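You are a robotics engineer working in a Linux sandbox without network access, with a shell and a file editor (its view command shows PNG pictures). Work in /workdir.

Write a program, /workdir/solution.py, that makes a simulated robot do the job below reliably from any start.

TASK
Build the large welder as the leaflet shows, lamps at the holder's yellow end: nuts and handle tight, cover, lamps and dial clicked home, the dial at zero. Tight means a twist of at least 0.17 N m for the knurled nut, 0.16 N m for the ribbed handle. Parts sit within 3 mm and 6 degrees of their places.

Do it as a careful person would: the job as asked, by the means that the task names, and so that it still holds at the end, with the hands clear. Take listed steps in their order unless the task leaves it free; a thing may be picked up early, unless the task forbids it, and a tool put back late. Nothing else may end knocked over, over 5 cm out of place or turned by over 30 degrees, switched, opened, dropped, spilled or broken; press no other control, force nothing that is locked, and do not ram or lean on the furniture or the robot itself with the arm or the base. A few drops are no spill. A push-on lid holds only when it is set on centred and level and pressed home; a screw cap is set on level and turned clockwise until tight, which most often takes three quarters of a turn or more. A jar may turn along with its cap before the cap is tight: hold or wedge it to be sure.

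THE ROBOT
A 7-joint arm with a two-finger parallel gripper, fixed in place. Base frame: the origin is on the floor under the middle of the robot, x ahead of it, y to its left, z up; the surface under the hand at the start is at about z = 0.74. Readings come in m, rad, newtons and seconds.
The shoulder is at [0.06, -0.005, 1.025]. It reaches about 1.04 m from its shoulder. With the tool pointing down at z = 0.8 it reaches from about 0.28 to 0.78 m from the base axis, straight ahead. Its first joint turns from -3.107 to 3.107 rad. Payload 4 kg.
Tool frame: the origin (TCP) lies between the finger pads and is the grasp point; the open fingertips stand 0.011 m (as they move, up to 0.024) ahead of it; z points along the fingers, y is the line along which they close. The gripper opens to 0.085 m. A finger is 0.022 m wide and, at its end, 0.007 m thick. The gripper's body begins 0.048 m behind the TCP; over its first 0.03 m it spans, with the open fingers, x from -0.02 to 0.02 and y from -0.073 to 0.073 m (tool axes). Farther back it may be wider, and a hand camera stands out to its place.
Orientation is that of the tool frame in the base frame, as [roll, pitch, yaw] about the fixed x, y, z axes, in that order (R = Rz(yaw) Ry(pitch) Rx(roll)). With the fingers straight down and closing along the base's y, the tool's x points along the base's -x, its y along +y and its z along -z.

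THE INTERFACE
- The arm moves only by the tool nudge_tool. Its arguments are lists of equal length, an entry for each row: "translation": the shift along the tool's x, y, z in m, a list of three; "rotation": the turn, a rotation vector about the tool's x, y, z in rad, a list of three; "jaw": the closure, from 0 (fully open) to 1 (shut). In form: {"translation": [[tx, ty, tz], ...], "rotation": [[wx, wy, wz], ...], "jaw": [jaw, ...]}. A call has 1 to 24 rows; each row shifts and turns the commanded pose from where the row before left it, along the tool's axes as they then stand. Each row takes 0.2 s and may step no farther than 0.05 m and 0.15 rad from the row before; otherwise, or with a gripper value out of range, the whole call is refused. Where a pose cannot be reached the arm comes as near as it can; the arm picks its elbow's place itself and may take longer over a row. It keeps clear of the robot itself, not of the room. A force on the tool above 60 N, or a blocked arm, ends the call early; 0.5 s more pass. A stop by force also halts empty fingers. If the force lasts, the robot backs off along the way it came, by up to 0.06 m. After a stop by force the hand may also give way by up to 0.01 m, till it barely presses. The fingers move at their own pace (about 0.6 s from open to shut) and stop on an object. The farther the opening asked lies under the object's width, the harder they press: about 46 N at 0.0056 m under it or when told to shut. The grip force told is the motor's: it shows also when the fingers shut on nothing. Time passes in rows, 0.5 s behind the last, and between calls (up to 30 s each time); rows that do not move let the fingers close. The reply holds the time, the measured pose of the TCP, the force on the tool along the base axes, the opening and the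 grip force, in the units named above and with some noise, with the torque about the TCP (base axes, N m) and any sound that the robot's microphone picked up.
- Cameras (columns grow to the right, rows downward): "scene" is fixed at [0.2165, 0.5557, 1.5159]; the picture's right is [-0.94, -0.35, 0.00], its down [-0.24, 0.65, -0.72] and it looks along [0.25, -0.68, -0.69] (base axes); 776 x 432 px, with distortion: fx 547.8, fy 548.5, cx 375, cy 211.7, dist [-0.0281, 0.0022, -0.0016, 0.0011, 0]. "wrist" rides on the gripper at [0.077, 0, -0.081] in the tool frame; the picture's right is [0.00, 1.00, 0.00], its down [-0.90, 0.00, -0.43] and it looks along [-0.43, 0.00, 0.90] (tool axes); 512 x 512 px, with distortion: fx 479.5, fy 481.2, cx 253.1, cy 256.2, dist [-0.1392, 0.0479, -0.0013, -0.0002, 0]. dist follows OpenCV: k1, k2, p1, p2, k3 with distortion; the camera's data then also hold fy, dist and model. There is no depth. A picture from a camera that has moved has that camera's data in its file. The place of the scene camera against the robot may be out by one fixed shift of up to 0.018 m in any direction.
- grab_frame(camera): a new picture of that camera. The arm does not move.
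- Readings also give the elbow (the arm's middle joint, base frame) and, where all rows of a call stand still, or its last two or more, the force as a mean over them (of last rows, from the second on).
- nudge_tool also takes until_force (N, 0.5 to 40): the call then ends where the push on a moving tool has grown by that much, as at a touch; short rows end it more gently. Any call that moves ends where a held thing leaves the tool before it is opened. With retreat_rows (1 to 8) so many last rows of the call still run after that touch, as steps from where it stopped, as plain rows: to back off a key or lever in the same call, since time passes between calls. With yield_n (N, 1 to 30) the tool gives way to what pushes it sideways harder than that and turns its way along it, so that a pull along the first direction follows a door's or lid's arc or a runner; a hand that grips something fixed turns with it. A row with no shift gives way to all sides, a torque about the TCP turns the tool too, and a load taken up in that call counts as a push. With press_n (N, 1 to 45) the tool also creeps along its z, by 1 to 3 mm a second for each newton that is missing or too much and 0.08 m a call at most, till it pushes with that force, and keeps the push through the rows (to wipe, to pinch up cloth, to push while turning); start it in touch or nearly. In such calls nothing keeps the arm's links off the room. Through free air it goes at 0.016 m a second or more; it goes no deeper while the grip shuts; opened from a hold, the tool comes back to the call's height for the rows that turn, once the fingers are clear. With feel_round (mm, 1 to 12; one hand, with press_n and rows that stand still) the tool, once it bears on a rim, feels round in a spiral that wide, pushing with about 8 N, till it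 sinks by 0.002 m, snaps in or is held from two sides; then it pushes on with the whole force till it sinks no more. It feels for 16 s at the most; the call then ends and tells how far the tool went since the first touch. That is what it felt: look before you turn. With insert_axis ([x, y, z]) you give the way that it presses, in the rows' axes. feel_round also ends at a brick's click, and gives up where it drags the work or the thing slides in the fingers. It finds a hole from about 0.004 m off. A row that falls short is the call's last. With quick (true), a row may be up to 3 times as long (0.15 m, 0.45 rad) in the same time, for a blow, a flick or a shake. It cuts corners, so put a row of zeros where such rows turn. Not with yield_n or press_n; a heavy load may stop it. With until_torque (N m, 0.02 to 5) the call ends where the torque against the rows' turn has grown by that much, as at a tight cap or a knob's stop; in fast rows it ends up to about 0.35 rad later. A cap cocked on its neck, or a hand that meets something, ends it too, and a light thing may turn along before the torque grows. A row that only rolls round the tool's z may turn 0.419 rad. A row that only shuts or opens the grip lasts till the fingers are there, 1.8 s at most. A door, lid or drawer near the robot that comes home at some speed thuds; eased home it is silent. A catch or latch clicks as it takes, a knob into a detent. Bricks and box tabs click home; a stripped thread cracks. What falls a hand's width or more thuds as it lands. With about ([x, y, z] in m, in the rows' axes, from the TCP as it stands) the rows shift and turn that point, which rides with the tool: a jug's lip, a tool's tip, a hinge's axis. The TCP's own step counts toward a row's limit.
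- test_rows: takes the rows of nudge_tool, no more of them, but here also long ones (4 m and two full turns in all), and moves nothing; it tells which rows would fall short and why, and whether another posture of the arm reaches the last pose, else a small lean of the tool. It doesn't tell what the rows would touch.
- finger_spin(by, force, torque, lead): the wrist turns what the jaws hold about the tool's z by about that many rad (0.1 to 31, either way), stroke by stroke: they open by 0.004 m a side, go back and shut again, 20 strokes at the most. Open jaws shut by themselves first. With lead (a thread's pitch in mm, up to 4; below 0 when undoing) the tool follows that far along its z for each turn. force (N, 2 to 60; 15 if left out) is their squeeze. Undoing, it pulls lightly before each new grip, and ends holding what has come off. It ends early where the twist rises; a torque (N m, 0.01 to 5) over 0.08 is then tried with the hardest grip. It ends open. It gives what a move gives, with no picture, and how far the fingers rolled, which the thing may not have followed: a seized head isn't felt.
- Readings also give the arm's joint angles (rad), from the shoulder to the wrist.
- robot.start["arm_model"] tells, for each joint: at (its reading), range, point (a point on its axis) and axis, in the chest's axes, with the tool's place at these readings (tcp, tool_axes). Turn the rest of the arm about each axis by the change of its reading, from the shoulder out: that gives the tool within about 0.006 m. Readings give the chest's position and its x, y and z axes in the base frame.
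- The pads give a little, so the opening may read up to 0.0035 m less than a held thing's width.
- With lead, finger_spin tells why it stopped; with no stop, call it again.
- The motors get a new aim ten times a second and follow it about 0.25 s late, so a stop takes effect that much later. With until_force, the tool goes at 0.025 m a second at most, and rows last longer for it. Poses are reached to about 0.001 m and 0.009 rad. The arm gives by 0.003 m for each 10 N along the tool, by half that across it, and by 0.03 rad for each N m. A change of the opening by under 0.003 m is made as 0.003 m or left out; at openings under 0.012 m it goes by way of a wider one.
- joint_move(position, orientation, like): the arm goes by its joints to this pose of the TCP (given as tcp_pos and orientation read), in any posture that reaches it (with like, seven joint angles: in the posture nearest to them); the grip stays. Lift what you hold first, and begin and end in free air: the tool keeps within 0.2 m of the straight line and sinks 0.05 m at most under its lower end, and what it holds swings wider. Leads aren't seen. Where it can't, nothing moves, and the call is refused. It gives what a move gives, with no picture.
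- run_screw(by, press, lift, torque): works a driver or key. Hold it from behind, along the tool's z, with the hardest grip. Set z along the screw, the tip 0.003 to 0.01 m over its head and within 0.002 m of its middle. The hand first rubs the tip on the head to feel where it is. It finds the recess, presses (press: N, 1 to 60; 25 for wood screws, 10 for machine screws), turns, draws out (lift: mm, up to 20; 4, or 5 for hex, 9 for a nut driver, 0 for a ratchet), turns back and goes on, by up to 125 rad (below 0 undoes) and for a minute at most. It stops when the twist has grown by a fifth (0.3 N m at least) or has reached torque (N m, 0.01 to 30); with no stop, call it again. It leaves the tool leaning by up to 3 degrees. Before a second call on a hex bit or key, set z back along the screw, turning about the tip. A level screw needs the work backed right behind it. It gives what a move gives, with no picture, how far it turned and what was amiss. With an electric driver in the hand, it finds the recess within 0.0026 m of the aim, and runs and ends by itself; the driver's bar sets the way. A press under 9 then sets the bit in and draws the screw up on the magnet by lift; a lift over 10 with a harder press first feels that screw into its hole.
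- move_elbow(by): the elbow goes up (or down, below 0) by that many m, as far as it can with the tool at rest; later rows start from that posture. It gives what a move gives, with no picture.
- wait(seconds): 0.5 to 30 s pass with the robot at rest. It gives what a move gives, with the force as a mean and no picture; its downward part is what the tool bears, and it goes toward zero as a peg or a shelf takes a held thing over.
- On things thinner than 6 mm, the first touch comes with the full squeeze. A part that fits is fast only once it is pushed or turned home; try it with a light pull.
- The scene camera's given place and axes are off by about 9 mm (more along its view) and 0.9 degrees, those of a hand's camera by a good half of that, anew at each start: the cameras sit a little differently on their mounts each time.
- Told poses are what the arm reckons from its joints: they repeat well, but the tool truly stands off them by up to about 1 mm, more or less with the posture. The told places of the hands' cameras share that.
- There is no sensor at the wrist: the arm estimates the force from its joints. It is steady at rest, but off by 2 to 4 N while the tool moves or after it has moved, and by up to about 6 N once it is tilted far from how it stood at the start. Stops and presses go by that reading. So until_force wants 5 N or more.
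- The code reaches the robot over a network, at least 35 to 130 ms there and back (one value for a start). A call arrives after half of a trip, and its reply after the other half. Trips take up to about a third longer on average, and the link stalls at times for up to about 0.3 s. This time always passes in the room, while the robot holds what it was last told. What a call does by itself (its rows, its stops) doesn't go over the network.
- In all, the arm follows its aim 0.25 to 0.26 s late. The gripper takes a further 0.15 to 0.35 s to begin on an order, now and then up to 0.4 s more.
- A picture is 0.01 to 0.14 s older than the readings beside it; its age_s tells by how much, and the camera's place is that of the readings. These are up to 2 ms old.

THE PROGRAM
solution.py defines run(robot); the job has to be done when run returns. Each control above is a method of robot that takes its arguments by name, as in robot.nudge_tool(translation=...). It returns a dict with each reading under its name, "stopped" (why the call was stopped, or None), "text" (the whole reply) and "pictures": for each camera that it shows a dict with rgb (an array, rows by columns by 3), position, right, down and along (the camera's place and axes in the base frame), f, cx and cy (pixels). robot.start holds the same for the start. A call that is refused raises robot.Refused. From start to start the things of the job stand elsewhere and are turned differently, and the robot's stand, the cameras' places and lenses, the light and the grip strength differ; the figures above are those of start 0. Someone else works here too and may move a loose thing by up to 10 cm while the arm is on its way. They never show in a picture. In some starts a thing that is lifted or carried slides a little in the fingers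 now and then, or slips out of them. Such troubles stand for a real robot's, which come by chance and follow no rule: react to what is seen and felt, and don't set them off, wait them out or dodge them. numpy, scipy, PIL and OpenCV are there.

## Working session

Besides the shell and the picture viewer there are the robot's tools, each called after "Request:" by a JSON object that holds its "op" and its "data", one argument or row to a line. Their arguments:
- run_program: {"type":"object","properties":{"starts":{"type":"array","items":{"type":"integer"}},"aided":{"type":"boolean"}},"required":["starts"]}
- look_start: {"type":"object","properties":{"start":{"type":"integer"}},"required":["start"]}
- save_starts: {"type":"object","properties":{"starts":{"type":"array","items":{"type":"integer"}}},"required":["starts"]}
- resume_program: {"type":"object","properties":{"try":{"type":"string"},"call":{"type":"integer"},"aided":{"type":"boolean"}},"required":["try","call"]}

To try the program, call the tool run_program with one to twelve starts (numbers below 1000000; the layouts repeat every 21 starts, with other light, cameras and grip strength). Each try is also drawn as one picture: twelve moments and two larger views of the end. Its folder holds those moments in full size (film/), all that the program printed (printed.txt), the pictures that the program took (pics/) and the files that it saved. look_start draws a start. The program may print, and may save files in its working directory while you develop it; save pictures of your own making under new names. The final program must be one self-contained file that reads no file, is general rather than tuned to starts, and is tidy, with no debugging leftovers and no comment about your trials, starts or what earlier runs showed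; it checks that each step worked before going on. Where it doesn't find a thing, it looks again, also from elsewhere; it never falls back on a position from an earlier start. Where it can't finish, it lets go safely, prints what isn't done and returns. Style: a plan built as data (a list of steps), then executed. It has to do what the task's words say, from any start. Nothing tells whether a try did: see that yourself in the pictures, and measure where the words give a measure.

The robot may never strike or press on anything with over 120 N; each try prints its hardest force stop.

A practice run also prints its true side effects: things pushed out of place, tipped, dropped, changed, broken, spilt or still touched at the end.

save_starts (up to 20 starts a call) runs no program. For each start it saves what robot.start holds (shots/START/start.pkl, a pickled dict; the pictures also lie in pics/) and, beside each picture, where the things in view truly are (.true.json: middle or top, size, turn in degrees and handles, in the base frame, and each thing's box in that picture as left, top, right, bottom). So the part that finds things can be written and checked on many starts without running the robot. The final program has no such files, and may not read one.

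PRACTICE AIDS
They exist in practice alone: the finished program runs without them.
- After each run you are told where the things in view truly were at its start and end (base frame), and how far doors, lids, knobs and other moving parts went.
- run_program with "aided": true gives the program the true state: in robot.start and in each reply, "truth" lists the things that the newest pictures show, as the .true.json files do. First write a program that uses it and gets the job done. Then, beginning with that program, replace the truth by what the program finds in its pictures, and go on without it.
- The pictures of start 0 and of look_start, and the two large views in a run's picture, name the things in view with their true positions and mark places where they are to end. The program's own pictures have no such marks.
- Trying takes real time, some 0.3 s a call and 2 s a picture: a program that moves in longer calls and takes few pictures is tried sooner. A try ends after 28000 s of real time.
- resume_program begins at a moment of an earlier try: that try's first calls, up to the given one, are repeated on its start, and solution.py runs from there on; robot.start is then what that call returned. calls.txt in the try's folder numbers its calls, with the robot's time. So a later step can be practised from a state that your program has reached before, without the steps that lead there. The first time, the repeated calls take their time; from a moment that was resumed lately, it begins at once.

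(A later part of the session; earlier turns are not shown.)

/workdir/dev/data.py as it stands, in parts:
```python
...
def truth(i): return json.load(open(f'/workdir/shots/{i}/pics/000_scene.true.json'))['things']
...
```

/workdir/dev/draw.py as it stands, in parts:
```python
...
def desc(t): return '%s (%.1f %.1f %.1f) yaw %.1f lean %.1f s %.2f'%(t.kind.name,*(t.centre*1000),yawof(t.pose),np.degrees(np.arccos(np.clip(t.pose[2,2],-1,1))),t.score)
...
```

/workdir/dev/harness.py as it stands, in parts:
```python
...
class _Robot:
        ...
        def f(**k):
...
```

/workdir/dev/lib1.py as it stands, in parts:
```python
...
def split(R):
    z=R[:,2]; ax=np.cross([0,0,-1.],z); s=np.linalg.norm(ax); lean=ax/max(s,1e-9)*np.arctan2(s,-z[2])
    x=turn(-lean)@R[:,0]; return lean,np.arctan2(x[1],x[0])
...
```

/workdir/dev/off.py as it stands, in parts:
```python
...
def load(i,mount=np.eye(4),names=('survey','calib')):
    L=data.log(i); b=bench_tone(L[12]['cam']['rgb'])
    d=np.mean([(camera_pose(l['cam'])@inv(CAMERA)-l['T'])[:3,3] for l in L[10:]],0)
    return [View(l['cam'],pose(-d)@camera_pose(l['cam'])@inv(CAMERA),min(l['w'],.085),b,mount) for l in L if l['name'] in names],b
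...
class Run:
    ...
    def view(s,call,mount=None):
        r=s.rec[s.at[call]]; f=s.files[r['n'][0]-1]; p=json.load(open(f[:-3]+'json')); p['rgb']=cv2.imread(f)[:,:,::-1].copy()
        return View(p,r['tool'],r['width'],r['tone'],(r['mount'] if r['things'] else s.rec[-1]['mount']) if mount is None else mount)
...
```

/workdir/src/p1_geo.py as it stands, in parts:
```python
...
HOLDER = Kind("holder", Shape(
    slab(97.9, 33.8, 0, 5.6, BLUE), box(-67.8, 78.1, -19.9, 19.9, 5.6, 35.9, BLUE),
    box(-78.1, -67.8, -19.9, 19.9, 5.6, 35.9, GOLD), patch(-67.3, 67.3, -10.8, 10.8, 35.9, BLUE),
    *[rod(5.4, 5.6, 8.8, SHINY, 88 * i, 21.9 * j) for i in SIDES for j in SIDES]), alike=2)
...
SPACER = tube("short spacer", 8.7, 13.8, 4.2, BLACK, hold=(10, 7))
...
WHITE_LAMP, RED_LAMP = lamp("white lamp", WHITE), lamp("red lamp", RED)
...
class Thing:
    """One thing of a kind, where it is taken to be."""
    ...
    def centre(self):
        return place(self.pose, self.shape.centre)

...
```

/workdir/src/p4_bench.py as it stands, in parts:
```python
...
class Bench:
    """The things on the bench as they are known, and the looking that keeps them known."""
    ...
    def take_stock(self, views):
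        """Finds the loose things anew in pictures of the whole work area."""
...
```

```bash
cd /workdir && cat src/p5_job.py
```

```text
# ---------------------------------------------------------------- the job

@dataclass
class Step:
    """A part goes to its seat, given in mm in the frame of a thing fitted before it (but centred
    on axis, if that names one), and is guided over the last stroke mm. One that is then clicked
    home, or screwed to a twist in N m, first stands about proud mm above its seat."""
    name: str
    kind: Kind
    base: str
    seat: tuple
    stroke: float
    proud: float = 0.0
    click: bool = False
    twist: float = 0.0
    axis: str = ""


PLAN = [
    Step("plate", PLATE, "holder", (0, 0, 8), 28),
    Step("probe", PROBE, "plate", (0, 0, 38), 32),
    Step("first heater", HEATER, "plate", (-27, 0, 22), 48),
    Step("second heater", HEATER, "plate", (27, 0, 22), 48),
    Step("first ceramic spacer", CERAMIC, "plate", (-STUD, 0, 70), 60),
    Step("second ceramic spacer", CERAMIC, "plate", (STUD, 0, 70), 60),
    Step("heat shield", SHIELD, "plate", (0, 0, 81), 36),
    Step("first short spacer", SPACER, "plate", (-STUD, 0, 96), 34),
    Step("second short spacer", SPACER, "plate", (STUD, 0, 96), 34),
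    Step("flange", FLANGE, "plate", (0, 0, 110), 20),
    Step("first nut", NUT, "plate", (-STUD, 0, 118), 12, proud=6, twist=0.17),
    Step("second nut", NUT, "plate", (STUD, 0, 118), 12, proud=6, twist=0.17),
    Step("thermostat", THERMOSTAT, "flange", (-26.9, 0, 8), 4),
    Step("cooler", COOLER, "flange", (17, 0, 8), 4),
    Step("cover", COVER, "flange", (0, 0, 8), 38, proud=1.5, click=True),
    Step("dial", DIAL, "cover", (-26.9, 0, 28), 11, proud=1.5, click=True, axis="thermostat"),
    Step("white lamp", WHITE_LAMP, "cover", (-59, -14, 18.9), 9.1, proud=1.5, click=True),
    Step("red lamp", RED_LAMP, "cover", (-59, 14, 18.9), 9.1, proud=1.5, click=True),
    Step("handle", HANDLE, "cover", (24, 0, 28), 12, proud=6, twist=0.16),
]
BASES = {name for step in PLAN for name in (step.base, step.axis)}
TWIST_MARGIN = 1.45


class Hand:
    """Takes things, carries them and puts them down."""

    def __init__(self, arm, bench):
        self.arm, self.bench, self.grip = arm, bench, None

    def plan(self, part, goals, stroke=0.03, most_lean=60):
        return plan_carry(part, goals, self.bench.others(part), self.arm.aim, stroke, most_lean)

    def grasp(self, part, tool, grip):
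        """Checks once more that the part is there, and grips it."""
        arm, bench = self.arm, self.bench
        arm.opening = grip.opening
        bench.go(backed(tool, 0.045))
        view, others = bench.snap(), bench.around(part)
        seen = rate(fit(part, [view], None, others), [view], others)
        log("  last %.2f" % seen.score, off(seen.pose, part.pose), "lean %.0f" % lean_of(tool))  #DEV
        if seen.score < 0.6 * part.score or apart(seen.pose, part.pose)[0] > 0.004:
            raise Trouble(f"the {part.kind.name} has moved")
        tool = between(part.pose, seen.pose, 0.6) @ inv(part.pose) @ tool
        arm.move(backed(tool, 0.025), 0.01)
        if not any(arm.move(tool, 0.004, rest=1, until_force=9) for _ in range(2)):
            arm.move(backed(tool, 0.045))
            raise Trouble(f"something is in the way of the {part.kind.name}")
        self.grip = grip
        arm.set_jaws(0)
        log("  gripped %.1f/%.1f %.0fN" % (arm.width * 1000, grip.width * 1000, arm.reading["gripper_force"]), off(arm.tool, tool))  #DEV
        if not -0.004 < arm.width - grip.width < 0.003:
            self.let_go()
            raise Trouble(f"the {part.kind.name} isn't gripped as planned")
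        bench.things.remove(part)
        bench.load = Thing(part.kind, pose((inv(arm.tool) @ tool)[:3, 3] * (1, 0, 1)) @ inv(grip.tool))
        self.study_load(bench.snap())

    def lift(self):
        above = raised(self.arm.aim, 0.03)
        if not self.arm.move(above, 0.006):
            self.expect_load()
            if not self.arm.move(above, 0.006):
                raise Trouble(f"the {self.bench.load.kind.name} doesn't come up")

    def study_load(self, view):
        """Measures how the part sits between the fingers. If it slides, that is mostly up or down."""
        load, tool = self.bench.load, view.tool
        held, fingers = Thing(load.kind, tool @ load.pose), [Thing(jaws(round(view.width, 3), BULK), tool)]
        ways = np.zeros((4, 6))
        ways[0, :3], ways[1, :3], ways[2, :3], ways[3, 3:] = tool[:3, 0], tool[:3, 1], Z, tool[:3, 1]
        seen = fit(held, [view], ways[:3] * [[0.0003], [0.0001], [0.0008 * bool(load.score)]], fingers)
        score = edge_score(seen, [view], fingers)
        log("  hand", off(inv(tool) @ seen.pose, load.pose).split("|")[0], "e %.2f" % score)  #DEV
        if load.score and (score < 0.85 * load.score or norm(seen.centre - held.centre) > 0.0012):
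            guesses = [Thing(load.kind, twisted(held.pose, np.array([x, 0, z, pitch]) @ ways, tool[:3, 3]))
                       for x, z, pitch in grid((0, -0.003, 0.003), (0, -0.004), (0, -0.12, 0.12))]
            options = [fit(guess, [view], ways * [[0.001], [0.0001], [0.003], [0.08]], fingers) for guess in guesses]
            best = max(options, key=lambda option: edge_score(option, [view], fingers) - 8 * norm(option.centre - held.centre))
            log("  SLID?", off(inv(tool) @ best.pose, load.pose), "e %.2f was %.2f" % (edge_score(best, [view], fingers), load.score))  #DEV
            if edge_score(best, [view], fingers) > score + 0.04:
                seen, score = best, edge_score(best, [view], fingers)
        load.pose, load.score = inv(tool) @ seen.pose, score

    def aim_for(self, goal):
        """The tool's pose that brings the held part to the goal."""
        load = self.bench.load
        if load.kind.same == 0:
            goal = goal @ turn(heading((inv(goal) @ self.arm.aim @ load.pose)[:, 0]) * Z)
        return goal @ inv(load.pose)

    def lower(self, target, beyond):
        """Goes down to beyond the target or till something bears; gives the height left."""
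        arm, short = self.arm, np.inf
        for _ in range(3):
            before = short
            through = arm.move(raised(target, -beyond), 0.002, rest=1, until_force=8)
            self.expect_load()
            short = arm.tool[2, 3] - target[2, 3]
            if through or short < 0.0015 or short > before - 0.001:
                break
        log("  down %.1f" % (short * 1000), off(arm.tool, target), arm.force)  #DEV
        return short

    def holds(self):
        return self.arm.width > self.grip.width - 0.005 and "left the tool" not in self.arm.stopped

    def expect_load(self):
        if not self.holds():
            raise Trouble(f"the {self.bench.load.kind.name} slipped out of the fingers")

    def let_go(self):
        """Opens the fingers and draws them back; a held part stays where it is."""
        arm, bench = self.arm, self.bench
        if bench.load:
            bench.things.append(Thing(bench.load.kind, arm.tool @ bench.load.pose, SURE_SCORE))
            bench.load = None
        arm.set_jaws(self.grip.opening)
        arm.move(backed(arm.aim, 0.045), 0.008, rest=1)
        arm.come_to_rest()
        return bench.things[-1]

    def set_down(self, goal):
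        bench = self.bench
        bench.go(raised(goal, 0.02) @ inv(bench.load.pose))
        self.study_load(bench.snap())
        target = self.aim_for(goal)
        self.arm.move(raised(target, 0.007), 0.005)
        self.lower(target, 0.0015)
        bench.ground(self.let_go())

    def stage(self, part, will_do=bool):
        """Moves a part to a free place, in a pose that will do or in one that leads there."""
        kind, spot = part.kind, pose(self.bench.free_spot(part))
        rests = [Thing(kind, T @ resting(kind, lean)) for lean in kind.rests if lean != 180 for T in spun(spot, 12)]
        for _ in range(3):
            good = list(filter(will_do, rests))
            rests = [rest for rest in rests if rest not in good]
            goals = [T for rest in good for T in spun(rest.pose, 1 if kind.same else 2)]
            plan = self.plan(part, goals)
            if plan:
                log("  STAGE", desc(Thing(part.kind, plan[2])))  #DEV
                self.grasp(part, *plan[:2])
                self.lift()
                self.set_down(plan[2])
                return True
            will_do = partial(self.plan, goals=goals)
        return False

    def free_up(self, part, will_do):
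        """Does something about a part that can't be fitted from where it is."""
        bench = self.bench
        if self.stage(part, will_do):
            return
        for other in sorted(beside(part, bench.things, 0.04), key=lambda other: gap(part, other, 0.05)):
            if other.loose and bench.locate(other, heading(other.centre - SHOULDER)) and self.stage(other):
                return
        raise Trouble(f"the {part.kind.name} can't be gripped where it is")

    def recover(self):
        """Gets back to an empty hand, clear of the work."""
        arm, bench = self.arm, self.bench
        if bench.load and not self.holds():
            lost = Thing(bench.load.kind, arm.tool @ bench.load.pose, SURE_SCORE)
            lost.pose = pose(lost.centre * (1, 1, 0)) @ turn(heading(lost.pose[:3, 0]) * Z) @ resting(lost.kind, 0)
            bench.things.append(lost)
            bench.load, arm.opening = None, self.grip.opening
        arm.move(within_reach(raised(arm.aim, np.clip(TABLE + 0.32 - arm.aim[2, 3], 0, 0.06))), 0.008, rest=2)
        arm.come_to_rest()
        if bench.load:
            held = Thing(bench.load.kind, arm.aim @ bench.load.pose)
            lean = min(held.kind.rests, key=lambda lean: abs(np.cos(np.radians(lean)) - held.pose[2, 2]))
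            rest = pose(bench.free_spot(held)) @ turn(heading(held.pose[:3, 2 if lean == 90 else 0]) * Z) @ resting(held.kind, lean)
            self.set_down(min(spun(rest, 24), key=lambda T: apart(T, held.pose)[1]))


class Job:
    """Carries out the steps of the plan."""

    def __init__(self, robot):
        self.arm = Arm(robot)
        self.bench = Bench(self.arm)
        self.hand = Hand(self.arm, self.bench)
        self.fitted = {}

    def prepare(self):
        self.arm.unwind()
        self.bench.survey()
        self.fitted["holder"] = self.bench.holder

    def seat(self, step):
        seat = self.fitted[step.base].pose @ pose(np.array(step.seat) * MM)
        if step.axis:
            seat[:2, 3] = self.fitted[step.axis].pose[:2, 3]
        return seat

    def sits(self, step, part, height):
        """Whether the part is on its seat, the right way round and no more than height above it."""
        error = inv(self.seat(step)) @ part.pose
        askew = abs(wrap(heading(error[:, 0]) * step.kind.same)) / max(1, step.kind.same)
        return norm(error[:2, 3]) < 0.0028 and abs(error[2, 3]) < height and error[2, 2] > 0.99 and askew < 0.09

    def plan(self, step, part):
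        goals = spun(raised(self.seat(step), step.proud * MM * bool(step.twist)), step.kind.same or 24)
        return self.hand.plan(part, goals, step.stroke * MM + 0.01, 0 if step.twist else 60)

    def insert(self, step, goal):
        """Lines the held part up over its seat and lowers it in."""
        arm, bench, hand = self.arm, self.bench, self.hand
        base, stroke = self.fitted[step.base], step.stroke * MM
        seat = inv(base.pose) @ raised(goal, (self.seat(step) - goal)[2, 3])
        enough = (step.proud + min(3, (step.stroke - step.proud) / 2)) * MM
        for _ in range(3):
            bench.go(raised(base.pose @ seat, stroke + 0.015) @ inv(bench.load.pose))
            for height in (0.007, 0.003):
                view, others = bench.snap(), bench.around(base)
                hand.study_load(view)
                fits = [fit(base, [view], share * slide(base), others, blurs)
                        for share, blurs in ((0.01, (1.5, 1, 0.8)), (0.05, (5, 4, 3, 2, 1.5, 1, 0.8)))]
                seen = fits[int(edge_score(fits[1], [view], others) > edge_score(fits[0], [view], others) + 0.03)]
                log("  base", off(seen.pose @ seat, base.pose @ seat), "wide" * (seen is fits[1]), "arm", off(view.tool, arm.aim))  #DEV
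                target = hand.aim_for(seen.pose @ seat)
                arm.move(raised(target, stroke + height), 0.004, rest=2)
                arm.come_to_rest()
            short = hand.lower(target, 0.002)
            if short > enough:
                bench.snap()  #DEV
                arm.push(10, feel_round=2)
                short = arm.tool[2, 3] - target[2, 3]
                log("  FELT", off(arm.tool, target), arm.force, arm.stopped[:50])  #DEV
            bench.snap()  #DEV
            hand.expect_load()
            if short < enough or arm.clicked:
                return
            arm.move(raised(arm.aim, stroke + 0.01 - short), 0.004, rest=2)
            arm.come_to_rest()
        raise Trouble(f"the {step.name} doesn't go in")

    def screw(self, step):
        """Spins the held part down its thread; True once it bears the twist."""
        arm = self.arm
        for _ in range(6):
            arm.call("finger_spin", by=20, lead=0.15, torque=TWIST_MARGIN * step.twist, force=20)
            log("  spin", arm.reading["fingers rolled"], arm.stopped, arm.tool[2, 3], arm.reading["wrist_torque"])  #DEV
            if "torque asked" in arm.stopped:
                log("   ", arm.reading["text"][:400].replace("\n", " | "))  #DEV
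                return True
        return False

    def click(self, step, part):
        """Presses the part with the closed fingertips, harder and harder; True once it has clicked."""
        arm, bench = self.arm, self.bench
        seat = self.seat(step)
        top = place(seat, (0, 0, 0.028 if part.kind is COVER else part.shape.corners[-1, 2]))
        tool = pose(top) @ turn(heading(seat[:3, 1]) * Z) @ FLIP @ pose(-tip_ahead(0) * Z)
        arm.opening = 0
        bench.go(raised(tool, 0.014))
        arm.move(raised(tool, -0.001), 0.002, until_force=7)
        log("  touch %.1f" % ((arm.tool - tool)[2, 3] * 1000))  #DEV
        for force in (15, 25, 35, 45):
            done = arm.clicked
            arm.push(force, rows=5)
            log("  press %d %.1f" % (force, (arm.tool - tool)[2, 3] * 1000), arm.force, arm.stopped)  #DEV
            if done:
                break
        arm.move(raised(tool, 0.03), 0.008, rest=2)
        arm.come_to_rest()
        return arm.clicked

    def inspect(self, step, part):
        """Measures the work anew, from the bottom up, and the part on it; True if that is in its place."""
        bench, done = self.bench, [step for step in PLAN if step.name in self.fitted]
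        self.arm.opening, part.pose = 0.07, self.seat(step)
        middle = bench.holder.centre * (1, 1, 0) + part.centre * Z
        views = bench.look(middle, heading(bench.holder.pose[:3, 1]), 0.19 + 0.5 * part.shape.corners[-1, 2])
        seats = [inv(self.fitted[earlier.base].pose) @ self.fitted[earlier.name].pose for earlier in done]
        for earlier, seat in zip(done, seats):
            thing = self.fitted[earlier.name]
            thing.pose = self.fitted[earlier.base].pose @ seat
            if earlier.name in BASES:
                seen = fit(thing, views, 0.05 * slide(thing), bench.around(thing), blurs=(4, 3, 2, 1.5, 1, 0.8, 0.8))
                log("  rebase", earlier.name, off(seen.pose, thing.pose))  #DEV
                thing.pose = seen.pose
        part.pose, others = self.seat(step), bench.around(part)
        options = [fit(option, views, slide(part, 0.004), others) for option in variants(part)[:4]]
        seen = max(options, key=lambda option: merit(option, views, others) + 0.04 * (option is options[0]))
        log("  check", np.array([100 * option.score for option in options]), rel(seen.pose, self.seat(step)))  #DEV
        in_place = seen.score > LEAST_SCORE and self.sits(step, seen, 0.0022)
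        part.pose = fit(part, views, None, others).pose if in_place else seen.pose
        return in_place

    def attempt(self, step):
        """One go at a step; False where it only got the part into a better place."""
        arm, bench, hand = self.arm, self.bench, self.hand
        if abs(arm.joints[2]) > 0.6:
            bench.go(within_reach(raised(arm.aim, max(0, 1.08 - arm.aim[2, 3]))))
            arm.swing(arm.aim)
        arm.opening = 0.07
        part = bench.choose(step.kind)
        plan = self.plan(step, part)
        if not bench.locate(part, heading(plan[0][:3, 0] if plan else part.centre - SHOULDER)):
            raise Trouble(f"the {part.kind.name} isn't to be found")
        seated, firm = arm.clicked or self.sits(step, part, step.proud * MM + 0.002), True
        if step.twist or not seated:
            plan = self.plan(step, part)
            if plan is None:
                hand.free_up(part, partial(self.plan, step))
                return False
            hand.grasp(part, *plan[:2])
            if not seated:
                hand.lift()
                self.insert(step, plan[2])
            firm = not step.twist or self.screw(step)
            part = hand.let_go()
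        if step.click:
            firm = self.click(step, part)
        if not self.inspect(step, part):
            raise Trouble(f"the {step.name} isn't in its place")
        if not firm:
            raise Trouble(f"the {step.name} isn't fast")
        part.loose, self.fitted[step.name] = False, part
        return True

    def carry_out(self, step):
        troubles, self.arm.clicked = [], False
        for _ in range(9):
            try:
                if troubles or self.bench.load:
                    self.hand.recover()
                if self.attempt(step):
                    return
            except Trouble as trouble:
                log("  TROUBLE", trouble)  #DEV
                troubles.append(str(trouble))
                if troubles.count(troubles[-1]) > 3:
                    break
        raise Trouble(troubles[-1] if troubles else "no way to grip the part was found")


def run(robot):
    job, left = Job(robot), list(PLAN)
    try:
        job.prepare()
        while left:
            mark(job, left)  #DEV
            job.carry_out(left[0])
            left.pop(0)
        mark(job, left)  #DEV
    except (Trouble, robot.Refused) as trouble:
        print(f"Stopped: {trouble}. Not done: {', '.join(step.name for step in left)}.")
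```

```bash
cd /workdir && cat dev/sim.py dev/harness.py dev/off.py dev/t26.py dev/t32.py dev/ed.py dev/s.py dev/allsurvey.sh build.py
```

```text
# planning-only run of the whole job on known layouts: python3 sim.py [-v] starts
import off as O
from off import *
V='-v' in sys.argv
def kind_of(n):
    for k in KINDS:
        if all(w in n for w in k.name.split()): return k
def layout(i):
    F=[Thing(KIND[n],T,s) for n,T,s in pickle.load(open(f'found{i}.pkl','rb'))]; th=[F[0]]
    for g in truth(i):
        k=kind_of(g['name'])
        if k is None or k is LEAFLET: continue
        if k.name.endswith('lamp'):
            if g['tilt']>60 and g['tilt']<120:
                f=[f for f in F if f.kind is k and norm(f.centre-g['centre'])<.01]
                th.append(f[0] if f else Thing(k,pose((*g['centre'][:2],0))@turn(np.radians(g['yaw']+180)*Z)@resting(k,90),.7))
            continue
        th.append(Thing(k,pose((*g['centre'][:2],0))@turn(np.radians(g['yaw'])*Z)@resting(k,0,g['foot_top_z'][0]),.7))
    for f in F:
        if not any(t.kind is f.kind for t in th): th.append(f)
    for t in th:
        t.loose=bool(t.kind.hold); t.score=.7
        if t.loose and abs(t.pose[2,2])<.5 and abs(headroom([t]))<.004: t.pose=raised(t.pose,-headroom([t]))
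    return th
class Rob:
    Refused=KeyError
    def __init__(s): s.T=tool_for([0,.1,0,1.6,0,1.4,0]); s.w=.085; s.rows=0; s.q=joints_for(s.T); s.start=s.reply()
    def reply(s,**k): return dict(tcp_pos=s.T[:3,3],orientation=Rotation.from_matrix(s.T[:3,:3]).as_euler('xyz'),gripper_width=s.w,gripper_force=40,wrist_force=[0,0,0],wrist_torque=0,stopped=None,text='',**{'joint angles':s.q,'fingers rolled':0})|k
    def nudge_tool(s,translation,rotation,jaw,**k):
        for t,r in zip(translation,rotation):
            assert norm(t)<=.05 and norm(r)<=.15
            s.T=s.T@pose(t)@turn(r); s.rows+=1
            q=joints_for(s.T,-.02,s.q); s.q=s.q if q is None else q
            if joints_for(s.T,-.02) is None and not getattr(s,'bad',0)==s.rows-1: out.append('UNREACH')
            if joints_for(s.T,-.02) is None: s.bad=s.rows
        s.w=OPEN*(1-jaw[-1]); h=s.job.hand
        if jaw[-1]==1 and h.grip and not s.pressing: s.w=h.grip.width
        return s.reply(heard='snap' if k.get('press_n',0)>12 else None)
    def finger_spin(s,**k): return s.reply(stopped='torque asked')
class VW:
    def __init__(s,a): s.tool=a.tool; s.width=a.width; s.pose=s.tool@CAMERA
O.fit=lambda t,*a,**k: Thing(t.kind,t.pose)
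def _rate(t,*a): t.score=.7; return t
O.rate=_rate; O.edge_score=lambda *a:.7
Bench.snap=lambda s:VW(s.arm); Bench.refresh=lambda *a:None; Bench.take_stock=lambda *a:None; Bench.photograph=lambda s:(0,0,0); Bench.develop=lambda *a:0
_click=Job.click
def click(s,*a):
    s.arm.robot.pressing=True; r=_click(s,*a); s.arm.robot.pressing=False; return r
Job.click=click
out=[]; cur=['']
def lg(*a):
    s=' '.join(map(str,a)).strip()
    if s.startswith('TROUBLE'): m=cur[0]+':!'+s[8:]; m in out or out.append(m)
    elif s.startswith('STAGE'): out.append(cur[0]+':stage'+('('+s[6:10]+')' if s[6:10] not in cur[0] else ''))
    elif V and s.startswith('last') and not s.endswith(' 0'): out.append(cur[0]+':'+s.split()[-1])
O.log=lg
def simulate(th,steps=PLAN):
    r=Rob(); r.pressing=False; job=r.job=Job(r); job.bench.things=th; job.bench.holder=th[0]; job.fitted['holder']=th[0]
    for st in steps:
        cur[0]=st.name.replace('second ','2').replace('first ','1')[:7]
        try: job.carry_out(st)
        except Trouble as e:
            p=[t for t in job.bench.things if t.kind is st.kind and t.loose]; out.append('FAIL '+(desc(p[0])[:-7] if p else ''))
            if not p: break
            p[0].pose=job.seat(st); p[0].loose=False; job.fitted[st.name]=p[0]
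    return job
if __name__=='__main__':
    for i in [int(a) for a in sys.argv[1:] if a!='-v']:
        out.clear(); t0=time.time(); job=simulate(layout(i)); print(i,'%.0fs'%(time.time()-t0),job.arm.robot.rows,'; '.join(out),flush=True)

# ---- development harness
import pickle, time, os, traceback, json
cv2.setNumThreads(1)
np.set_printoptions(precision=1, suppress=True, linewidth=200)
_log = open('log.txt', 'w'); _rec = []; _t = [0.0, 0]; _pics = {}
def log(*a):
    print('%4d %4.0f' % (_t[1], _t[0]), *a, file=_log, flush=True)
def _dump(things): return [(t.kind.name, t.pose.copy(), t.score, t.loose) for t in things]
def record(bench, picture, view):
    _rec.append(dict(n=picture['n'], tool=view.tool, width=view.width, tone=bench.tone, mount=bench.mount, things=_dump(bench.things),
                     load=_dump([bench.load]) if bench.load else None))
def mark(job, left):
    b = job.bench
    log('==', left[0].name if left else 'end', 'cpu %.0f' % time.process_time(), np.round(job.arm.reading['joint angles'], 2).tolist())
    pickle.dump(dict(things=_dump(b.things), fitted={k: b.things.index(v) for k, v in job.fitted.items()}, mount=b.mount, offset=b.offset, tone=b.tone,
                     left=len(left), aim=job.arm.aim, opening=job.arm.opening, call=_t[1]), open('state_%d.pkl' % _t[1], 'wb'))
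    pickle.dump(_rec, open('rec.pkl', 'wb'))
class _Robot:
    def __init__(self, robot): self._r = robot; self.start = robot.start; self.Refused = robot.Refused
    def __getattr__(self, name):
        def f(**k):
            _t[1] += 1
            r = getattr(self._r, name)(**k)
            _t[0] = r.get('t', _t[0])
            if 'wrist' in r.get('pictures', {}): _pics[len(_pics)] = 1; r['pictures']['wrist']['n'] = (len(_pics), _t[1])
            if r.get('truth'): _truth.append((_t[1], r['truth']))
            for k in r:
                if k not in _usual and k != 'taken' and not k.startswith(('stopped in', 'the tool went', 'fingers rolled', 'strokes')): log('  EXTRA', k, str(r[k])[:150])
            return r
        return f
_truth = []
_usual = ('stopped,text,t,tcp_pos,orientation,wrist_force,wrist_torque,gripper_width,gripper_force,joint angles,elbow,pictures,truth,mean force,chest position,chest axes,' "joints allow a turn about the tool's z of").split(',')
_run = run
def run(robot):
    global PLAN
    if os.path.exists('/workdir/dev/resume.txt'):
        s = pickle.load(open(open('/workdir/dev/resume.txt').read().strip(), 'rb'))
        _t[1] = s['call']; PLAN = PLAN[len(PLAN) - s['left']:]
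        def prepare(job):
            b = job.bench; K = {k.name: k for k in sum(GROUPS, (HOLDER, STAND))}
            b.things = [Thing(K[n], T, sc, lo) for n, T, sc, lo in s['things']]; b.holder = b.things[0]
            job.fitted = {k: b.things[i] for k, i in s['fitted'].items()}
            b.mount, b.offset, b.tone = s['mount'], s['offset'], s['tone']; job.arm.aim, job.arm.opening = s['aim'], s['opening']
        Job.prepare = prepare
    if os.path.exists('/workdir/dev/survey_only'): PLAN = []
    try:
        _run(_Robot(robot))
    except Exception:
        log(traceback.format_exc()); print(traceback.format_exc()[-600:])
    log('END cpu %.0f' % time.process_time())
    pickle.dump(_rec, open('rec.pkl', 'wb')); pickle.dump(_truth, open('truth.pkl', 'wb'))
import sys,pickle,time,os
def log(*a): print(*a)
def record(*a): pass
def mark(*a): pass
for f in ('p1_geo','p2_see','p3_arm','p4_bench','p5_job'):
    if os.path.exists(f'/workdir/src/{f}.py'): exec(compile(open(f'/workdir/src/{f}.py').read(),f'/workdir/src/{f}.py','exec'))
import data
from data import truth,STARTS
cv2.setNumThreads(1)
np.set_printoptions(precision=2,suppress=True,linewidth=170)
COL=np.array([(120,150,170),(200,60,20),(0,200,255),(0,200,0),(0,0,255),(0,0,0),(255,255,255),(200,150,200),(20,70,130)],np.uint8)
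KINDS=(HOLDER,)+sum(GROUPS,())
KIND={k.name:k for k in KINDS+(STAND,)}
def load(i,mount=np.eye(4),names=('survey','calib')):
    L=data.log(i); b=bench_tone(L[12]['cam']['rgb'])
    d=np.mean([(camera_pose(l['cam'])@inv(CAMERA)-l['T'])[:3,3] for l in L[10:]],0)
    return [View(l['cam'],pose(-d)@camera_pose(l['cam'])@inv(CAMERA),min(l['w'],.085),b,mount) for l in L if l['name'] in names],b
exec(open('/workdir/dev/draw.py').read())
def sheet(ims,n=4,name='a.png'):
    while len(ims)%n: ims=ims+[ims[0]*0]
    cv2.imwrite('/workdir/view/'+name,np.vstack([np.hstack(ims[i:i+n]) for i in range(0,len(ims),n)]))
import glob,json
class Run:
    def __init__(s,name):
        s.d='/workdir/runs/'+name; s.rec=pickle.load(open(s.d+'/rec.pkl','rb'))
        s.files=[f for f in sorted(glob.glob(s.d+'/pics/*_wrist.png'),key=lambda f:int(os.path.basename(f).split('_')[0])) if '/000_' not in f]
        s.at={r['n'][1]:i for i,r in enumerate(s.rec)}
    def view(s,call,mount=None):
        r=s.rec[s.at[call]]; f=s.files[r['n'][0]-1]; p=json.load(open(f[:-3]+'json')); p['rgb']=cv2.imread(f)[:,:,::-1].copy()
        return View(p,r['tool'],r['width'],r['tone'],(r['mount'] if r['things'] else s.rec[-1]['mount']) if mount is None else mount)
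    def things(s,call,k=0):
        r=s.rec[min(s.at[call]+k,len(s.rec)-1)]; T=[Thing(KIND[n],P,sc,lo) for n,P,sc,lo in r['things']]
        if r['load']: n,P,_,_=r['load'][0]; T.append(Thing(KIND[n],s.rec[s.at[call]]['tool']@P))
        return T
    def calls(s,a=0,b=9999): return [c for c in s.at if a<=c<=b]
# offline re-run of take_stock on a run's survey pictures
from cmp import *
import off as O; O.log=lambda *a:None
for name in sys.argv[1:]:
    r=Run(name.replace('_','_start')); s=int(name.split('_')[1])
    f=min(glob.glob(r.d+'/state_*.pkl'),key=lambda f:int(f.split('_')[-1][:-4])); S=pickle.load(open(f,'rb'))
    V=[r.view(q['n'][1],S['mount']) for q in r.rec[:22]]
    b=Bench(None); n,P,sc,lo=S['things'][0]; b.holder=Thing(HOLDER,P,sc,False); b.things=[b.holder]; t0=time.time()
    b.take_stock(V); known=b.things
    compare('%s %.0fs'%(name,time.time()-t0),known,r.d); sys.stdout.flush()
    if s<20: pickle.dump([(k.kind.name,k.pose,k.score) for k in known],open(f'found{s}.pkl','wb'))
# t32.py run kindword: options of that kind in the survey
from cmp import *
import off as O; O.log=lambda *a:None
_s=O.settle
def st(t,v,o=()):
    r=_s(t,v,o)
    if W in t.kind.name and r.score>.3: print('  c%.2f'%t.score,desc(r),'nv',len(best_views(t,v)),'e%.2f'%edge_score(r,best_views(t,v),o))
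    return r
O.settle=st
for a in sys.argv[1:]:
    name,W=a.split(':'); print(a); r=Run(name.replace('_','_start'))
    f=min(glob.glob(r.d+'/state_*.pkl'),key=lambda f:int(f.split('_')[-1][:-4])); S=pickle.load(open(f,'rb'))
    V=[r.view(q['n'][1],S['mount']) for q in r.rec[:22]]
    b=Bench(None); n,P,sc,lo=S['things'][0]; b.holder=Thing(HOLDER,P,sc,False); b.things=[b.holder]; b.take_stock(V)
    print(' =>',[desc(t) for t in b.things if W in t.kind.name or t.kind is LEAFLET])
def sub(f,a,b,n=1):
    f='/workdir/src/'+{'1':'p1_geo','2':'p2_see','3':'p3_arm','4':'p4_bench','5':'p5_job'}[str(f)]+'.py'
    s=open(f).read(); assert s.count(a)>=1,(f,a); assert s.count(a)==1 or n!=1,('many',f,a); open(f,'w').write(s.replace(a,b))
# s.py RUN start [from-step-substring] [nsteps]: per-step log;  s.py RUN: only the notable lines of all starts
import sys,glob,re
run=sys.argv[1]
if len(sys.argv)>2:
    L=open(f'/workdir/runs/{run}_start{sys.argv[2]}/log.txt').read().splitlines(); on=len(sys.argv)<4; n=int(sys.argv[4]) if len(sys.argv)>4 else 1
    for l in L:
        if ' == ' in l:
            if not on and sys.argv[3] in l: on=True
            elif on and len(sys.argv)>3:
                n-=1
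                if n<=0: break
        if on and 'stock' not in l: print(re.sub(r' +',' ',l[:5]+l[10:])[:150])
else:
    for d in sorted(glob.glob(f'/workdir/runs/{run}_start*'),key=lambda d:int(d.split('start')[1])):
        s=d.split('start')[1]+':'; step=''; last=''
        for l in open(d+'/log.txt'):
            w=l.split()
            if not w: continue
            if ' == ' in l: step=''.join(x[:5] if i else x[:3] if x in('first','second') else x[:6] for i,x in enumerate(l.split('== ')[1].split(' cpu')[0].split()))
            elif len(w)>2 and w[2] in('FELT','SLID?','TROUBLE','STAGE','SOUGHT','STOP','DRAG'):
                if step!=last: s+=' <'+step+'>'; last=step
                s+=' '+(w[2].lower() if w[2]!='TROUBLE' else '!'+w[0]+' '+' '.join(w[3:])[-34:]+';')
            elif len(w)>2 and w[2]=='END': s+=' END@%s t%s cpu%s'%(step,w[1],w[4])
            elif 'Error' in l: s+=' '+l.strip()
        print(s[:700])
export OMP_NUM_THREADS=1 OPENBLAS_NUM_THREADS=1
(timeout 570 python3 t26.py 016_1 016_2 016_9 016_13 016_5 016_6 016_10 015_0 015_3 015_4 $1 > o1.txt 2>&1 &  timeout 570 python3 t26.py 016_14 016_15 016_16 016_17 016_12 017_18 017_19 013_7 015_8 015_11 $2 > o2.txt 2>&1; wait); cat o1.txt o2.txt | cut -c1-170
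import sys,glob
src=''.join(open(f).read() for f in sorted(glob.glob('/workdir/src/p*.py')))
if 'final' in sys.argv:
    src=''.join(l for l in src.splitlines(True) if '#DEV' not in l)
else:
    src+='\n\n'+open('/workdir/dev/draw.py').read()+open('/workdir/dev/harness.py').read()
compile(src,'solution.py','exec')
open('/workdir/solution.py','w').write(src); print(len(src.splitlines()),'lines')
```

```bash
cd /workdir/dev && export OMP_NUM_THREADS=1 OPENBLAS_NUM_THREADS=1 && cat at.py cmp.py draw.py t33.py t34.py data.py; python3 at.py 016_1,640,-198,755,50; python3 - <<'E'
from data import *
for g in truth(1):
    if 'spacer' in g['name'] or 'lamp' in g['name']: print({k:g[k] for k in g if k not in('box',)})
E
```

```text
# at.py run x y z [half_mm] [n]: crops of the survey views that show a point
from off import *
ims=[]
for it in sys.argv[1:]:
    name,x,y,z,h=it.split(','); r=Run(name.replace('_','_start')); p=np.array([x,y,z],float)/1000
    f=min(glob.glob(r.d+'/state_*.pkl'),key=lambda f:int(f.split('_')[-1][:-4])); S=pickle.load(open(f,'rb')); T=[Thing(KIND[n],P,sc) for n,P,sc,lo in S['things']]
    V=[r.view(q['n'][1],S['mount']) for q in r.rec[:22]]; V=best_views(Thing(NUT,pose(p)),V,2); V=(V*2)[:2]
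    for v in V:
        cx,cy=v.project(p); k=150/(float(h)/1000*FOCAL/norm(p-v.eye)); M=np.array([[k,0,150-k*cx],[0,k,150-k*cy]])
        im=cv2.warpAffine(v.rgb[:,:,::-1],M,(300,300),flags=cv2.INTER_CUBIC); im=(255*(im/255.)**.7).astype(np.uint8)
        for t in T:
            if norm(t.centre-p)<.1:
                for q in (v.project(edge_terms(t,v,1)[0])-(cx,cy))*k+150: cv2.circle(im,(int(q[0]*16),int(q[1]*16)),7,(255,0,255),-1,cv2.LINE_AA,4)
        ims+= [txt(im,name)]
    ims.append(cv2.warpAffine(COL[v.labels],M,(300,300),flags=cv2.INTER_NEAREST))
sheet(ims,6)
from off import *
def kind_of(n):
    for k in KINDS:
        if all(w in n for w in k.name.split()): return k
def alltruth(d,upto=46):
    out=[]
    for c,tr in pickle.load(open(d+'/truth.pkl','rb')):
        for g in tr:
            if c<=upto and not any(h['name']==g['name'] and norm(np.subtract(h['centre'],g['centre']))<.005 for h in out): out.append(g)
    return out
def compare(name,known,d):
    miss=[k.name for k in KINDS if sum(t.kind is k for t in known)<k.count]
    print(name,'MISS',miss,' '.join('%s %.2f'%(t.kind.name[:7],t.score) for t in known[1:] if 0<t.score<.53))
    for g in alltruth(d):
        kk=kind_of(g['name'])
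        if kk in (None,LEAFLET,HOLDER,RACK): continue
        c=np.array(g['centre']); k=min(known,key=lambda k:norm(k.centre-c)+(k.kind is not kk)*.02); dd=(k.centre-c)*1000
        dy=abs(wrap(np.radians(g['yaw']-yawof(k.pose))*max(1,k.kind.same)))*(k.kind.same>0)
        if norm(dd)>2.8 or k.kind is not kk or dy>.1 or abs(g['tilt']-np.degrees(np.arccos(np.clip(k.pose[2,2],-1,1))))>8: print('    ',g['name'],c*1000,g['yaw'],g['tilt'],'->',desc(k))
if __name__=='__main__':
  for run in sys.argv[1:]:
    for d in sorted(glob.glob(f'/workdir/runs/{run}_start*'),key=lambda d:int(d.split('start')[1])):
        s=int(d.split('start')[1]); f=min(glob.glob(d+'/state_*.pkl'),key=lambda f:int(f.split('_')[-1][:-4]))
        known=[Thing(KIND[n],T,sc) for n,T,sc,lo in pickle.load(open(f,'rb'))['things']]
        compare(s,known,d)
        if s<20: pickle.dump([(k.kind.name,k.pose,k.score) for k in known],open(f'found{s}.pkl','wb'))
def over(view,things,im=None,k=1,col=(255,0,255)):
    im=cv2.resize(view.rgb[:,:,::-1],None,fx=k,fy=k,interpolation=cv2.INTER_CUBIC if k>=1 else cv2.INTER_AREA) if im is None else im
    for t in things:
        P=edge_terms(t,view,1,[o for o in things if o is not t])[0]
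        for p in (view.project(P)+.5)*k-.5: cv2.circle(im,(int(p[0]*16),int(p[1]*16)),10,col,-1,cv2.LINE_AA,4)
    return im
def crop(view,t,size=200,others=(),m=1.25,dots=True):
    c=view.project(t.centre); h=m*t.shape.radius*FOCAL/((t.centre-view.eye)@view.pose[:3,2]); k=size/2/h
    im=cv2.warpAffine(view.rgb[:,:,::-1],np.array([[k,0,size/2-k*c[0]],[0,k,size/2-k*c[1]]]),(size,size),flags=cv2.INTER_CUBIC)
    im=(255*(im/255.)**.7).astype(np.uint8)
    if dots:
        for p in (view.project(edge_terms(t,view,1,others)[0])-c)*k+size/2: cv2.circle(im,(int(p[0]*16),int(p[1]*16)),11,(255,0,255),-1,cv2.LINE_AA,4)
    return im
def txt(im,s,y=12): cv2.putText(im,s,(2,y),0,.4,(0,0,0),3,cv2.LINE_AA); cv2.putText(im,s,(2,y),0,.4,(0,255,255),1,cv2.LINE_AA); return im
def yawof(T): return np.degrees(heading(T[:3,0] if abs(T[2,2])>.5 else T[:3,2]))
def desc(t): return '%s (%.1f %.1f %.1f) yaw %.1f lean %.1f s %.2f'%(t.kind.name,*(t.centre*1000),yawof(t.pose),np.degrees(np.arccos(np.clip(t.pose[2,2],-1,1))),t.score)
def off(A,B): return '[%.1f %.1f %.1f | %.0f %.0f %.0f]'%(*((A-B)[:3,3]*1000),*(rotvec(A@inv(B))*1000))
def rel(A,B): D=inv(B)@A; return '[%.1f %.1f %.1f | %.0f %.0f %.0f]'%(*(D[:3,3]*1000),*(rotvec(D)*1000))
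from cmp import *
ims=[]
for name in ('016_14','016_16','016_9','016_1','016_5'):
    r=Run(name.replace('_','_start')); f=min(glob.glob(r.d+'/state_*.pkl'),key=lambda f:int(f.split('_')[-1][:-4])); S=pickle.load(open(f,'rb'))
    V=[r.view(q['n'][1],S['mount']) for q in r.rec[:22]]; t=[Thing(KIND[n],P,sc) for n,P,sc,lo in S['things'] if n=='leaflet'][0]
    g=[g for g in alltruth(r.d) if 'leaflet' in g['name']]
    print(name,desc(t),[(x['centre'],x['yaw'],x['size']) for x in g])
    B=best_views(t,V); t0=time.time()
    print('   ',['%.2f/%.0f'%(lambda f:(f.score,f.centre[1]*1000))(rate(fit(Thing(LEAFLET,t.pose@pose(d*MM*Y)),B,slide(t,.0005)),B)) for d in (-32,-24,-16,-8,0,8,16,24,32)],time.time()-t0)
    if len(ims)<4:
      for v in best_views(Thing(NUT,t.pose@pose((0,-.2,.02))),V,2):
        im=v.rgb[:,:,::-1].copy()
        for T in (t,Thing(STAND,t.pose@inv(turn(np.radians(30)*Y)))):
            for q in v.project(edge_terms(T,v,1)[0]): cv2.circle(im,(int(q[0]),int(q[1])),1,(255,0,255),-1)
        ims.append(cv2.resize(txt(im,name),(400,400)))
sheet(ims,4)
from cmp import *
r=Run('016_start1'); f=min(glob.glob(r.d+'/state_*.pkl'),key=lambda f:int(f.split('_')[-1][:-4])); S=pickle.load(open(f,'rb'))
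V=[r.view(q['n'][1],S['mount']) for q in r.rec[:22]]; T=[Thing(KIND[n],P,sc) for n,P,sc in pickle.load(open('found1.pkl','rb')) if sc>.4]
sp=Thing(SPACER,pose((.640,-.198,.74))); B=best_views(sp,V)
for v in V:
    for t in T: v.explain(t)
o=beside(sp,T); print([desc(x) for x in o])
print(colour_score(sp,B,o),edge_score(sp,B,o),desc(settle(sp,V,o)))
print([desc(g) for g in scan(SPACER,resting(SPACER)[0],V,sp.centre-.05,sp.centre+.05,3)])
ims=[]
for v in B:
    cx,cy=v.project(sp.centre); k=150/(.03*FOCAL/norm(sp.centre-v.eye)); M=np.array([[k,0,150-k*cx],[0,k,150-k*cy]])
    L=COL[v.labels].copy(); L[~v.free]=(255,255,0); ims.append(cv2.warpAffine(L,M,(300,300),flags=cv2.INTER_NEAREST))
sheet(ims,4)
import glob,pickle,json,numpy as np
def log(i): return pickle.load(open(glob.glob(f'/workdir/runs/00[789]_start{i}/log.pkl')[0],'rb'))
def truth(i): return json.load(open(f'/workdir/shots/{i}/pics/000_scene.true.json'))['things']
STARTS=[i for i in range(20) if i!=4]
{'name': 'ceramic spacer', 'centre': [0.622, 0.088, 0.752], 'size': [0.018, 0.017, 0.024], 'yaw': 98.0, 'tilt': 0, 'foot_top_z': [0.74, 0.764]}
{'name': 'short spacer', 'centre': [0.787, 0.138, 0.747], 'size': [0.018, 0.017, 0.014], 'yaw': 163.0, 'tilt': 0, 'foot_top_z': [0.74, 0.754]}
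{'name': 'ceramic spacer', 'centre': [0.612, 0.041, 0.752], 'size': [0.018, 0.017, 0.024], 'yaw': 12.0, 'tilt': 0, 'foot_top_z': [0.74, 0.764]}
{'name': 'short spacer', 'centre': [0.64, -0.198, 0.747], 'size': [0.018, 0.017, 0.014], 'yaw': -46.0, 'tilt': 0, 'foot_top_z': [0.74, 0.754]}
{'name': 'red panel lamp', 'centre': [0.643, -0.192, 0.762], 'size': [0.016, 0.016, 0.024], 'yaw': -177.0, 'tilt': 90, 'foot_top_z': [0.754, 0.77]}
```

View /workdir/view/a.png

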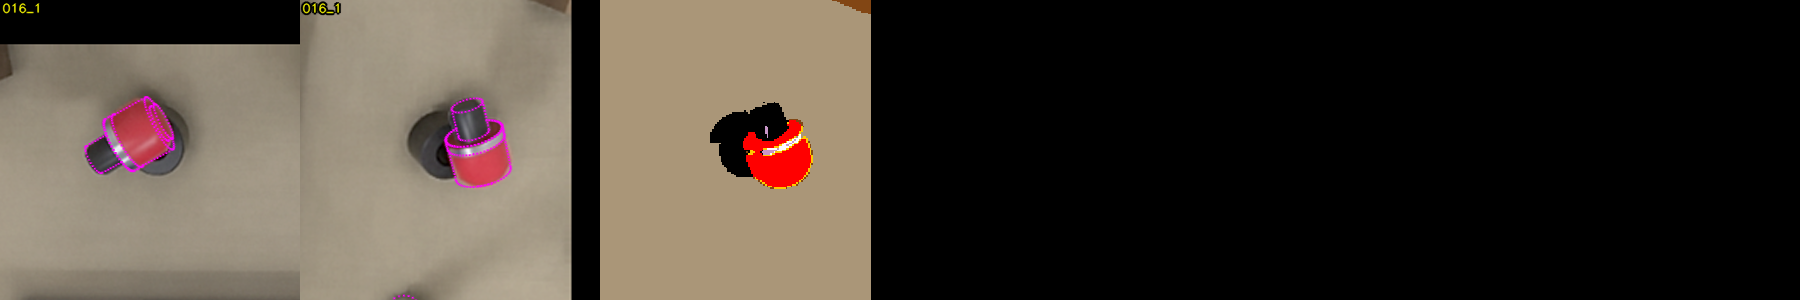

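```bash
cd /workdir/dev && export OMP_NUM_THREADS=1 OPENBLAS_NUM_THREADS=1 && cat > t35.py <<'E'
from cmp import *
import off as O; O.log=lambda *a:None
_sc=O.scan
def sc(kind,rest,views,low,high,most):
    g=_sc(kind,rest,views,low,high,most)
    if kind is SPACER: print(' scan z%.0f lean%.0f'%(rest[2,3]*1000,np.degrees(np.arccos(rest[2,2]))),most,[('%.0f,%.0f:%.2f'%(*x.centre[:2]*1000,x.score)) for x in g])
    return g
O.scan=sc
_s=O.settle
def st(t,v,o=()):
    r=_s(t,v,o)
    if t.kind is SPACER: print('  c%.2f'%t.score,desc(r))
    return r
O.settle=st
r=Run('016_start1'); f=min(glob.glob(r.d+'/state_*.pkl'),key=lambda f:int(f.split('_')[-1][:-4])); S=pickle.load(open(f,'rb'))
V=[r.view(q['n'][1],S['mount']) for q in r.rec[:22]]
b=Bench(None); n,P,sc_,lo=S['things'][0]; b.holder=Thing(HOLDER,P,sc_,False); b.things=[b.holder]; b.take_stock(V)
print([desc(t) for t in b.things if t.kind in(SPACER,RED_LAMP)])
E
python3 t35.py | cut -c1-220
```

```text
 scan z740 lean0 4 ['786,137:0.80', '550,-187:0.73', '550,-203:0.73', '712,263:0.73']
 scan z752 lean0 3 ['550,-185:0.74', '654,271:0.73', '552,-201:0.73']
  c0.73 short spacer (786.6 137.2 748.4) yaw 0.0 lean 0.0 s 0.71
  c0.46 short spacer (713.3 262.5 747.0) yaw 0.0 lean 0.0 s 0.35
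  c0.40 short spacer (654.0 270.9 761.0) yaw 0.0 lean 0.0 s 0.30
 scan z740 lean0 9 ['550,-187:0.73', '550,-203:0.73', '712,263:0.73', '724,271:0.73', '494,275:0.73', '654,273:0.72', '574,287:0.72', '550,-237:0.72', '504,273:0.71']
 scan z754 lean180 9 ['722,271:0.77', '550,-187:0.77', '654,273:0.76', '550,-203:0.76', '576,285:0.76', '712,263:0.75', '496,275:0.74', '570,287:0.74', '648,275:0.74']
 scan z749 lean90 9 ['550,-183:0.82', '714,261:0.81', '508,261:0.81', '648,259:0.81', '594,263:0.80', '722,271:0.80', '716,269:0.80', '502,273:0.80', '654,273:0.80']
 scan z752 lean0 2 ['550,-185:0.74', '654,271:0.73']
 scan z766 lean180 2 ['550,-185:0.79', '718,269:0.78']
 scan z761 lean90 2 ['552,-185:0.85', '582,281:0.81']
 scan z746 lean0 2 ['550,-185:0.74', '550,-201:0.73']
 scan z760 lean180 2 ['550,-185:0.79', '550,-201:0.76']
 scan z755 lean90 2 ['550,-185:0.83', '550,-205:0.79']
 scan z776 lean0 2 ['556,-197:0.71', '556,-205:0.70']
 scan z790 lean180 2 ['556,-197:0.75', '556,-205:0.73']
 scan z785 lean90 2 ['556,-205:0.75', '556,-187:0.75']
 scan z767 lean0 2 ['677,-90:0.54', '675,-128:0.54']
 scan z781 lean180 2 ['671,-114:0.53', '679,-114:0.53']
 scan z776 lean90 2 ['681,-116:0.53', '669,-114:0.53']
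 scan z748 lean0 2 ['901,-376:0.55', '881,-250:0.55']
 scan z762 lean180 2 ['883,-454:0.53', '891,-454:0.53']
 scan z757 lean90 2 ['867,-454:0.53', '875,-454:0.53']
 scan z750 lean0 2 ['475,-411:0.55', '457,-405:0.54']
 scan z764 lean180 2 ['485,-501:0.53', '493,-501:0.53']
 scan z759 lean90 2 ['471,-519:0.53', '471,-511:0.53']
 scan z756 lean0 2 ['449,-289:0.54', '455,-287:0.54']
 scan z770 lean180 2 ['457,-291:0.54', '449,-289:0.54']
 scan z765 lean90 2 ['461,-287:0.54', '453,-285:0.54']
 scan z770 lean0 2 ['618,-408:0.59', '628,-414:0.58']
 scan z784 lean180 2 ['620,-412:0.58', '626,-414:0.58']
 scan z778 lean90 2 ['624,-362:0.61', '616,-412:0.60']
 scan z812 lean0 2 ['531,-31:0.53', '523,-11:0.52']
 scan z825 lean180 2 ['525,-13:0.52', '509,23:0.52']
 scan z820 lean90 2 ['527,-17:0.53', '523,-9:0.53']
  c0.47 short spacer (714.0 261.5 747.5) yaw 179.9 lean 171.0 s 0.36
  c0.46 short spacer (594.4 263.9 743.8) yaw 61.9 lean 90.2 s 0.30
  c0.46 short spacer (713.3 262.5 747.0) yaw 0.0 lean 0.0 s 0.35
  c0.46 short spacer (649.3 273.2 751.5) yaw -180.0 lean 177.6 s 0.34
  c0.46 short spacer (721.0 270.6 751.7) yaw 9.9 lean 91.2 s 0.36
  c0.45 short spacer (717.9 268.1 762.9) yaw -180.0 lean 177.1 s 0.32
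  c0.45 short spacer (714.8 260.7 748.7) yaw 114.3 lean 87.1 s 0.35
  c0.45 short spacer (717.7 270.7 743.2) yaw 14.7 lean 87.0 s 0.35
  c0.45 short spacer (653.4 272.7 750.4) yaw 145.5 lean 93.0 s 0.33
  c0.44 short spacer (720.6 270.4 754.3) yaw 180.0 lean 174.3 s 0.37
  c0.44 short spacer (653.4 273.2 745.3) yaw 180.0 lean 176.9 s 0.32
  c0.44 short spacer (503.4 273.5 748.4) yaw 0.0 lean 0.0 s 0.30
  c0.44 short spacer (507.3 261.3 750.5) yaw 89.7 lean 90.0 s 0.31
  c0.43 short spacer (723.9 271.4 746.6) yaw 0.0 lean 0.0 s 0.34
  c0.43 short spacer (648.0 259.6 747.0) yaw -22.9 lean 92.1 s 0.31
  c0.43 short spacer (500.5 273.1 747.4) yaw 163.6 lean 85.0 s 0.28
['short spacer (786.6 137.2 746.9) yaw 0.0 lean 0.0 s 0.71', 'red lamp (643.9 -193.2 761.5) yaw -61.9 lean 90.0 s 0.58', 'short spacer (713.3 262.5 746.9) yaw 0.0 lean 0.0 s 0.35']
```

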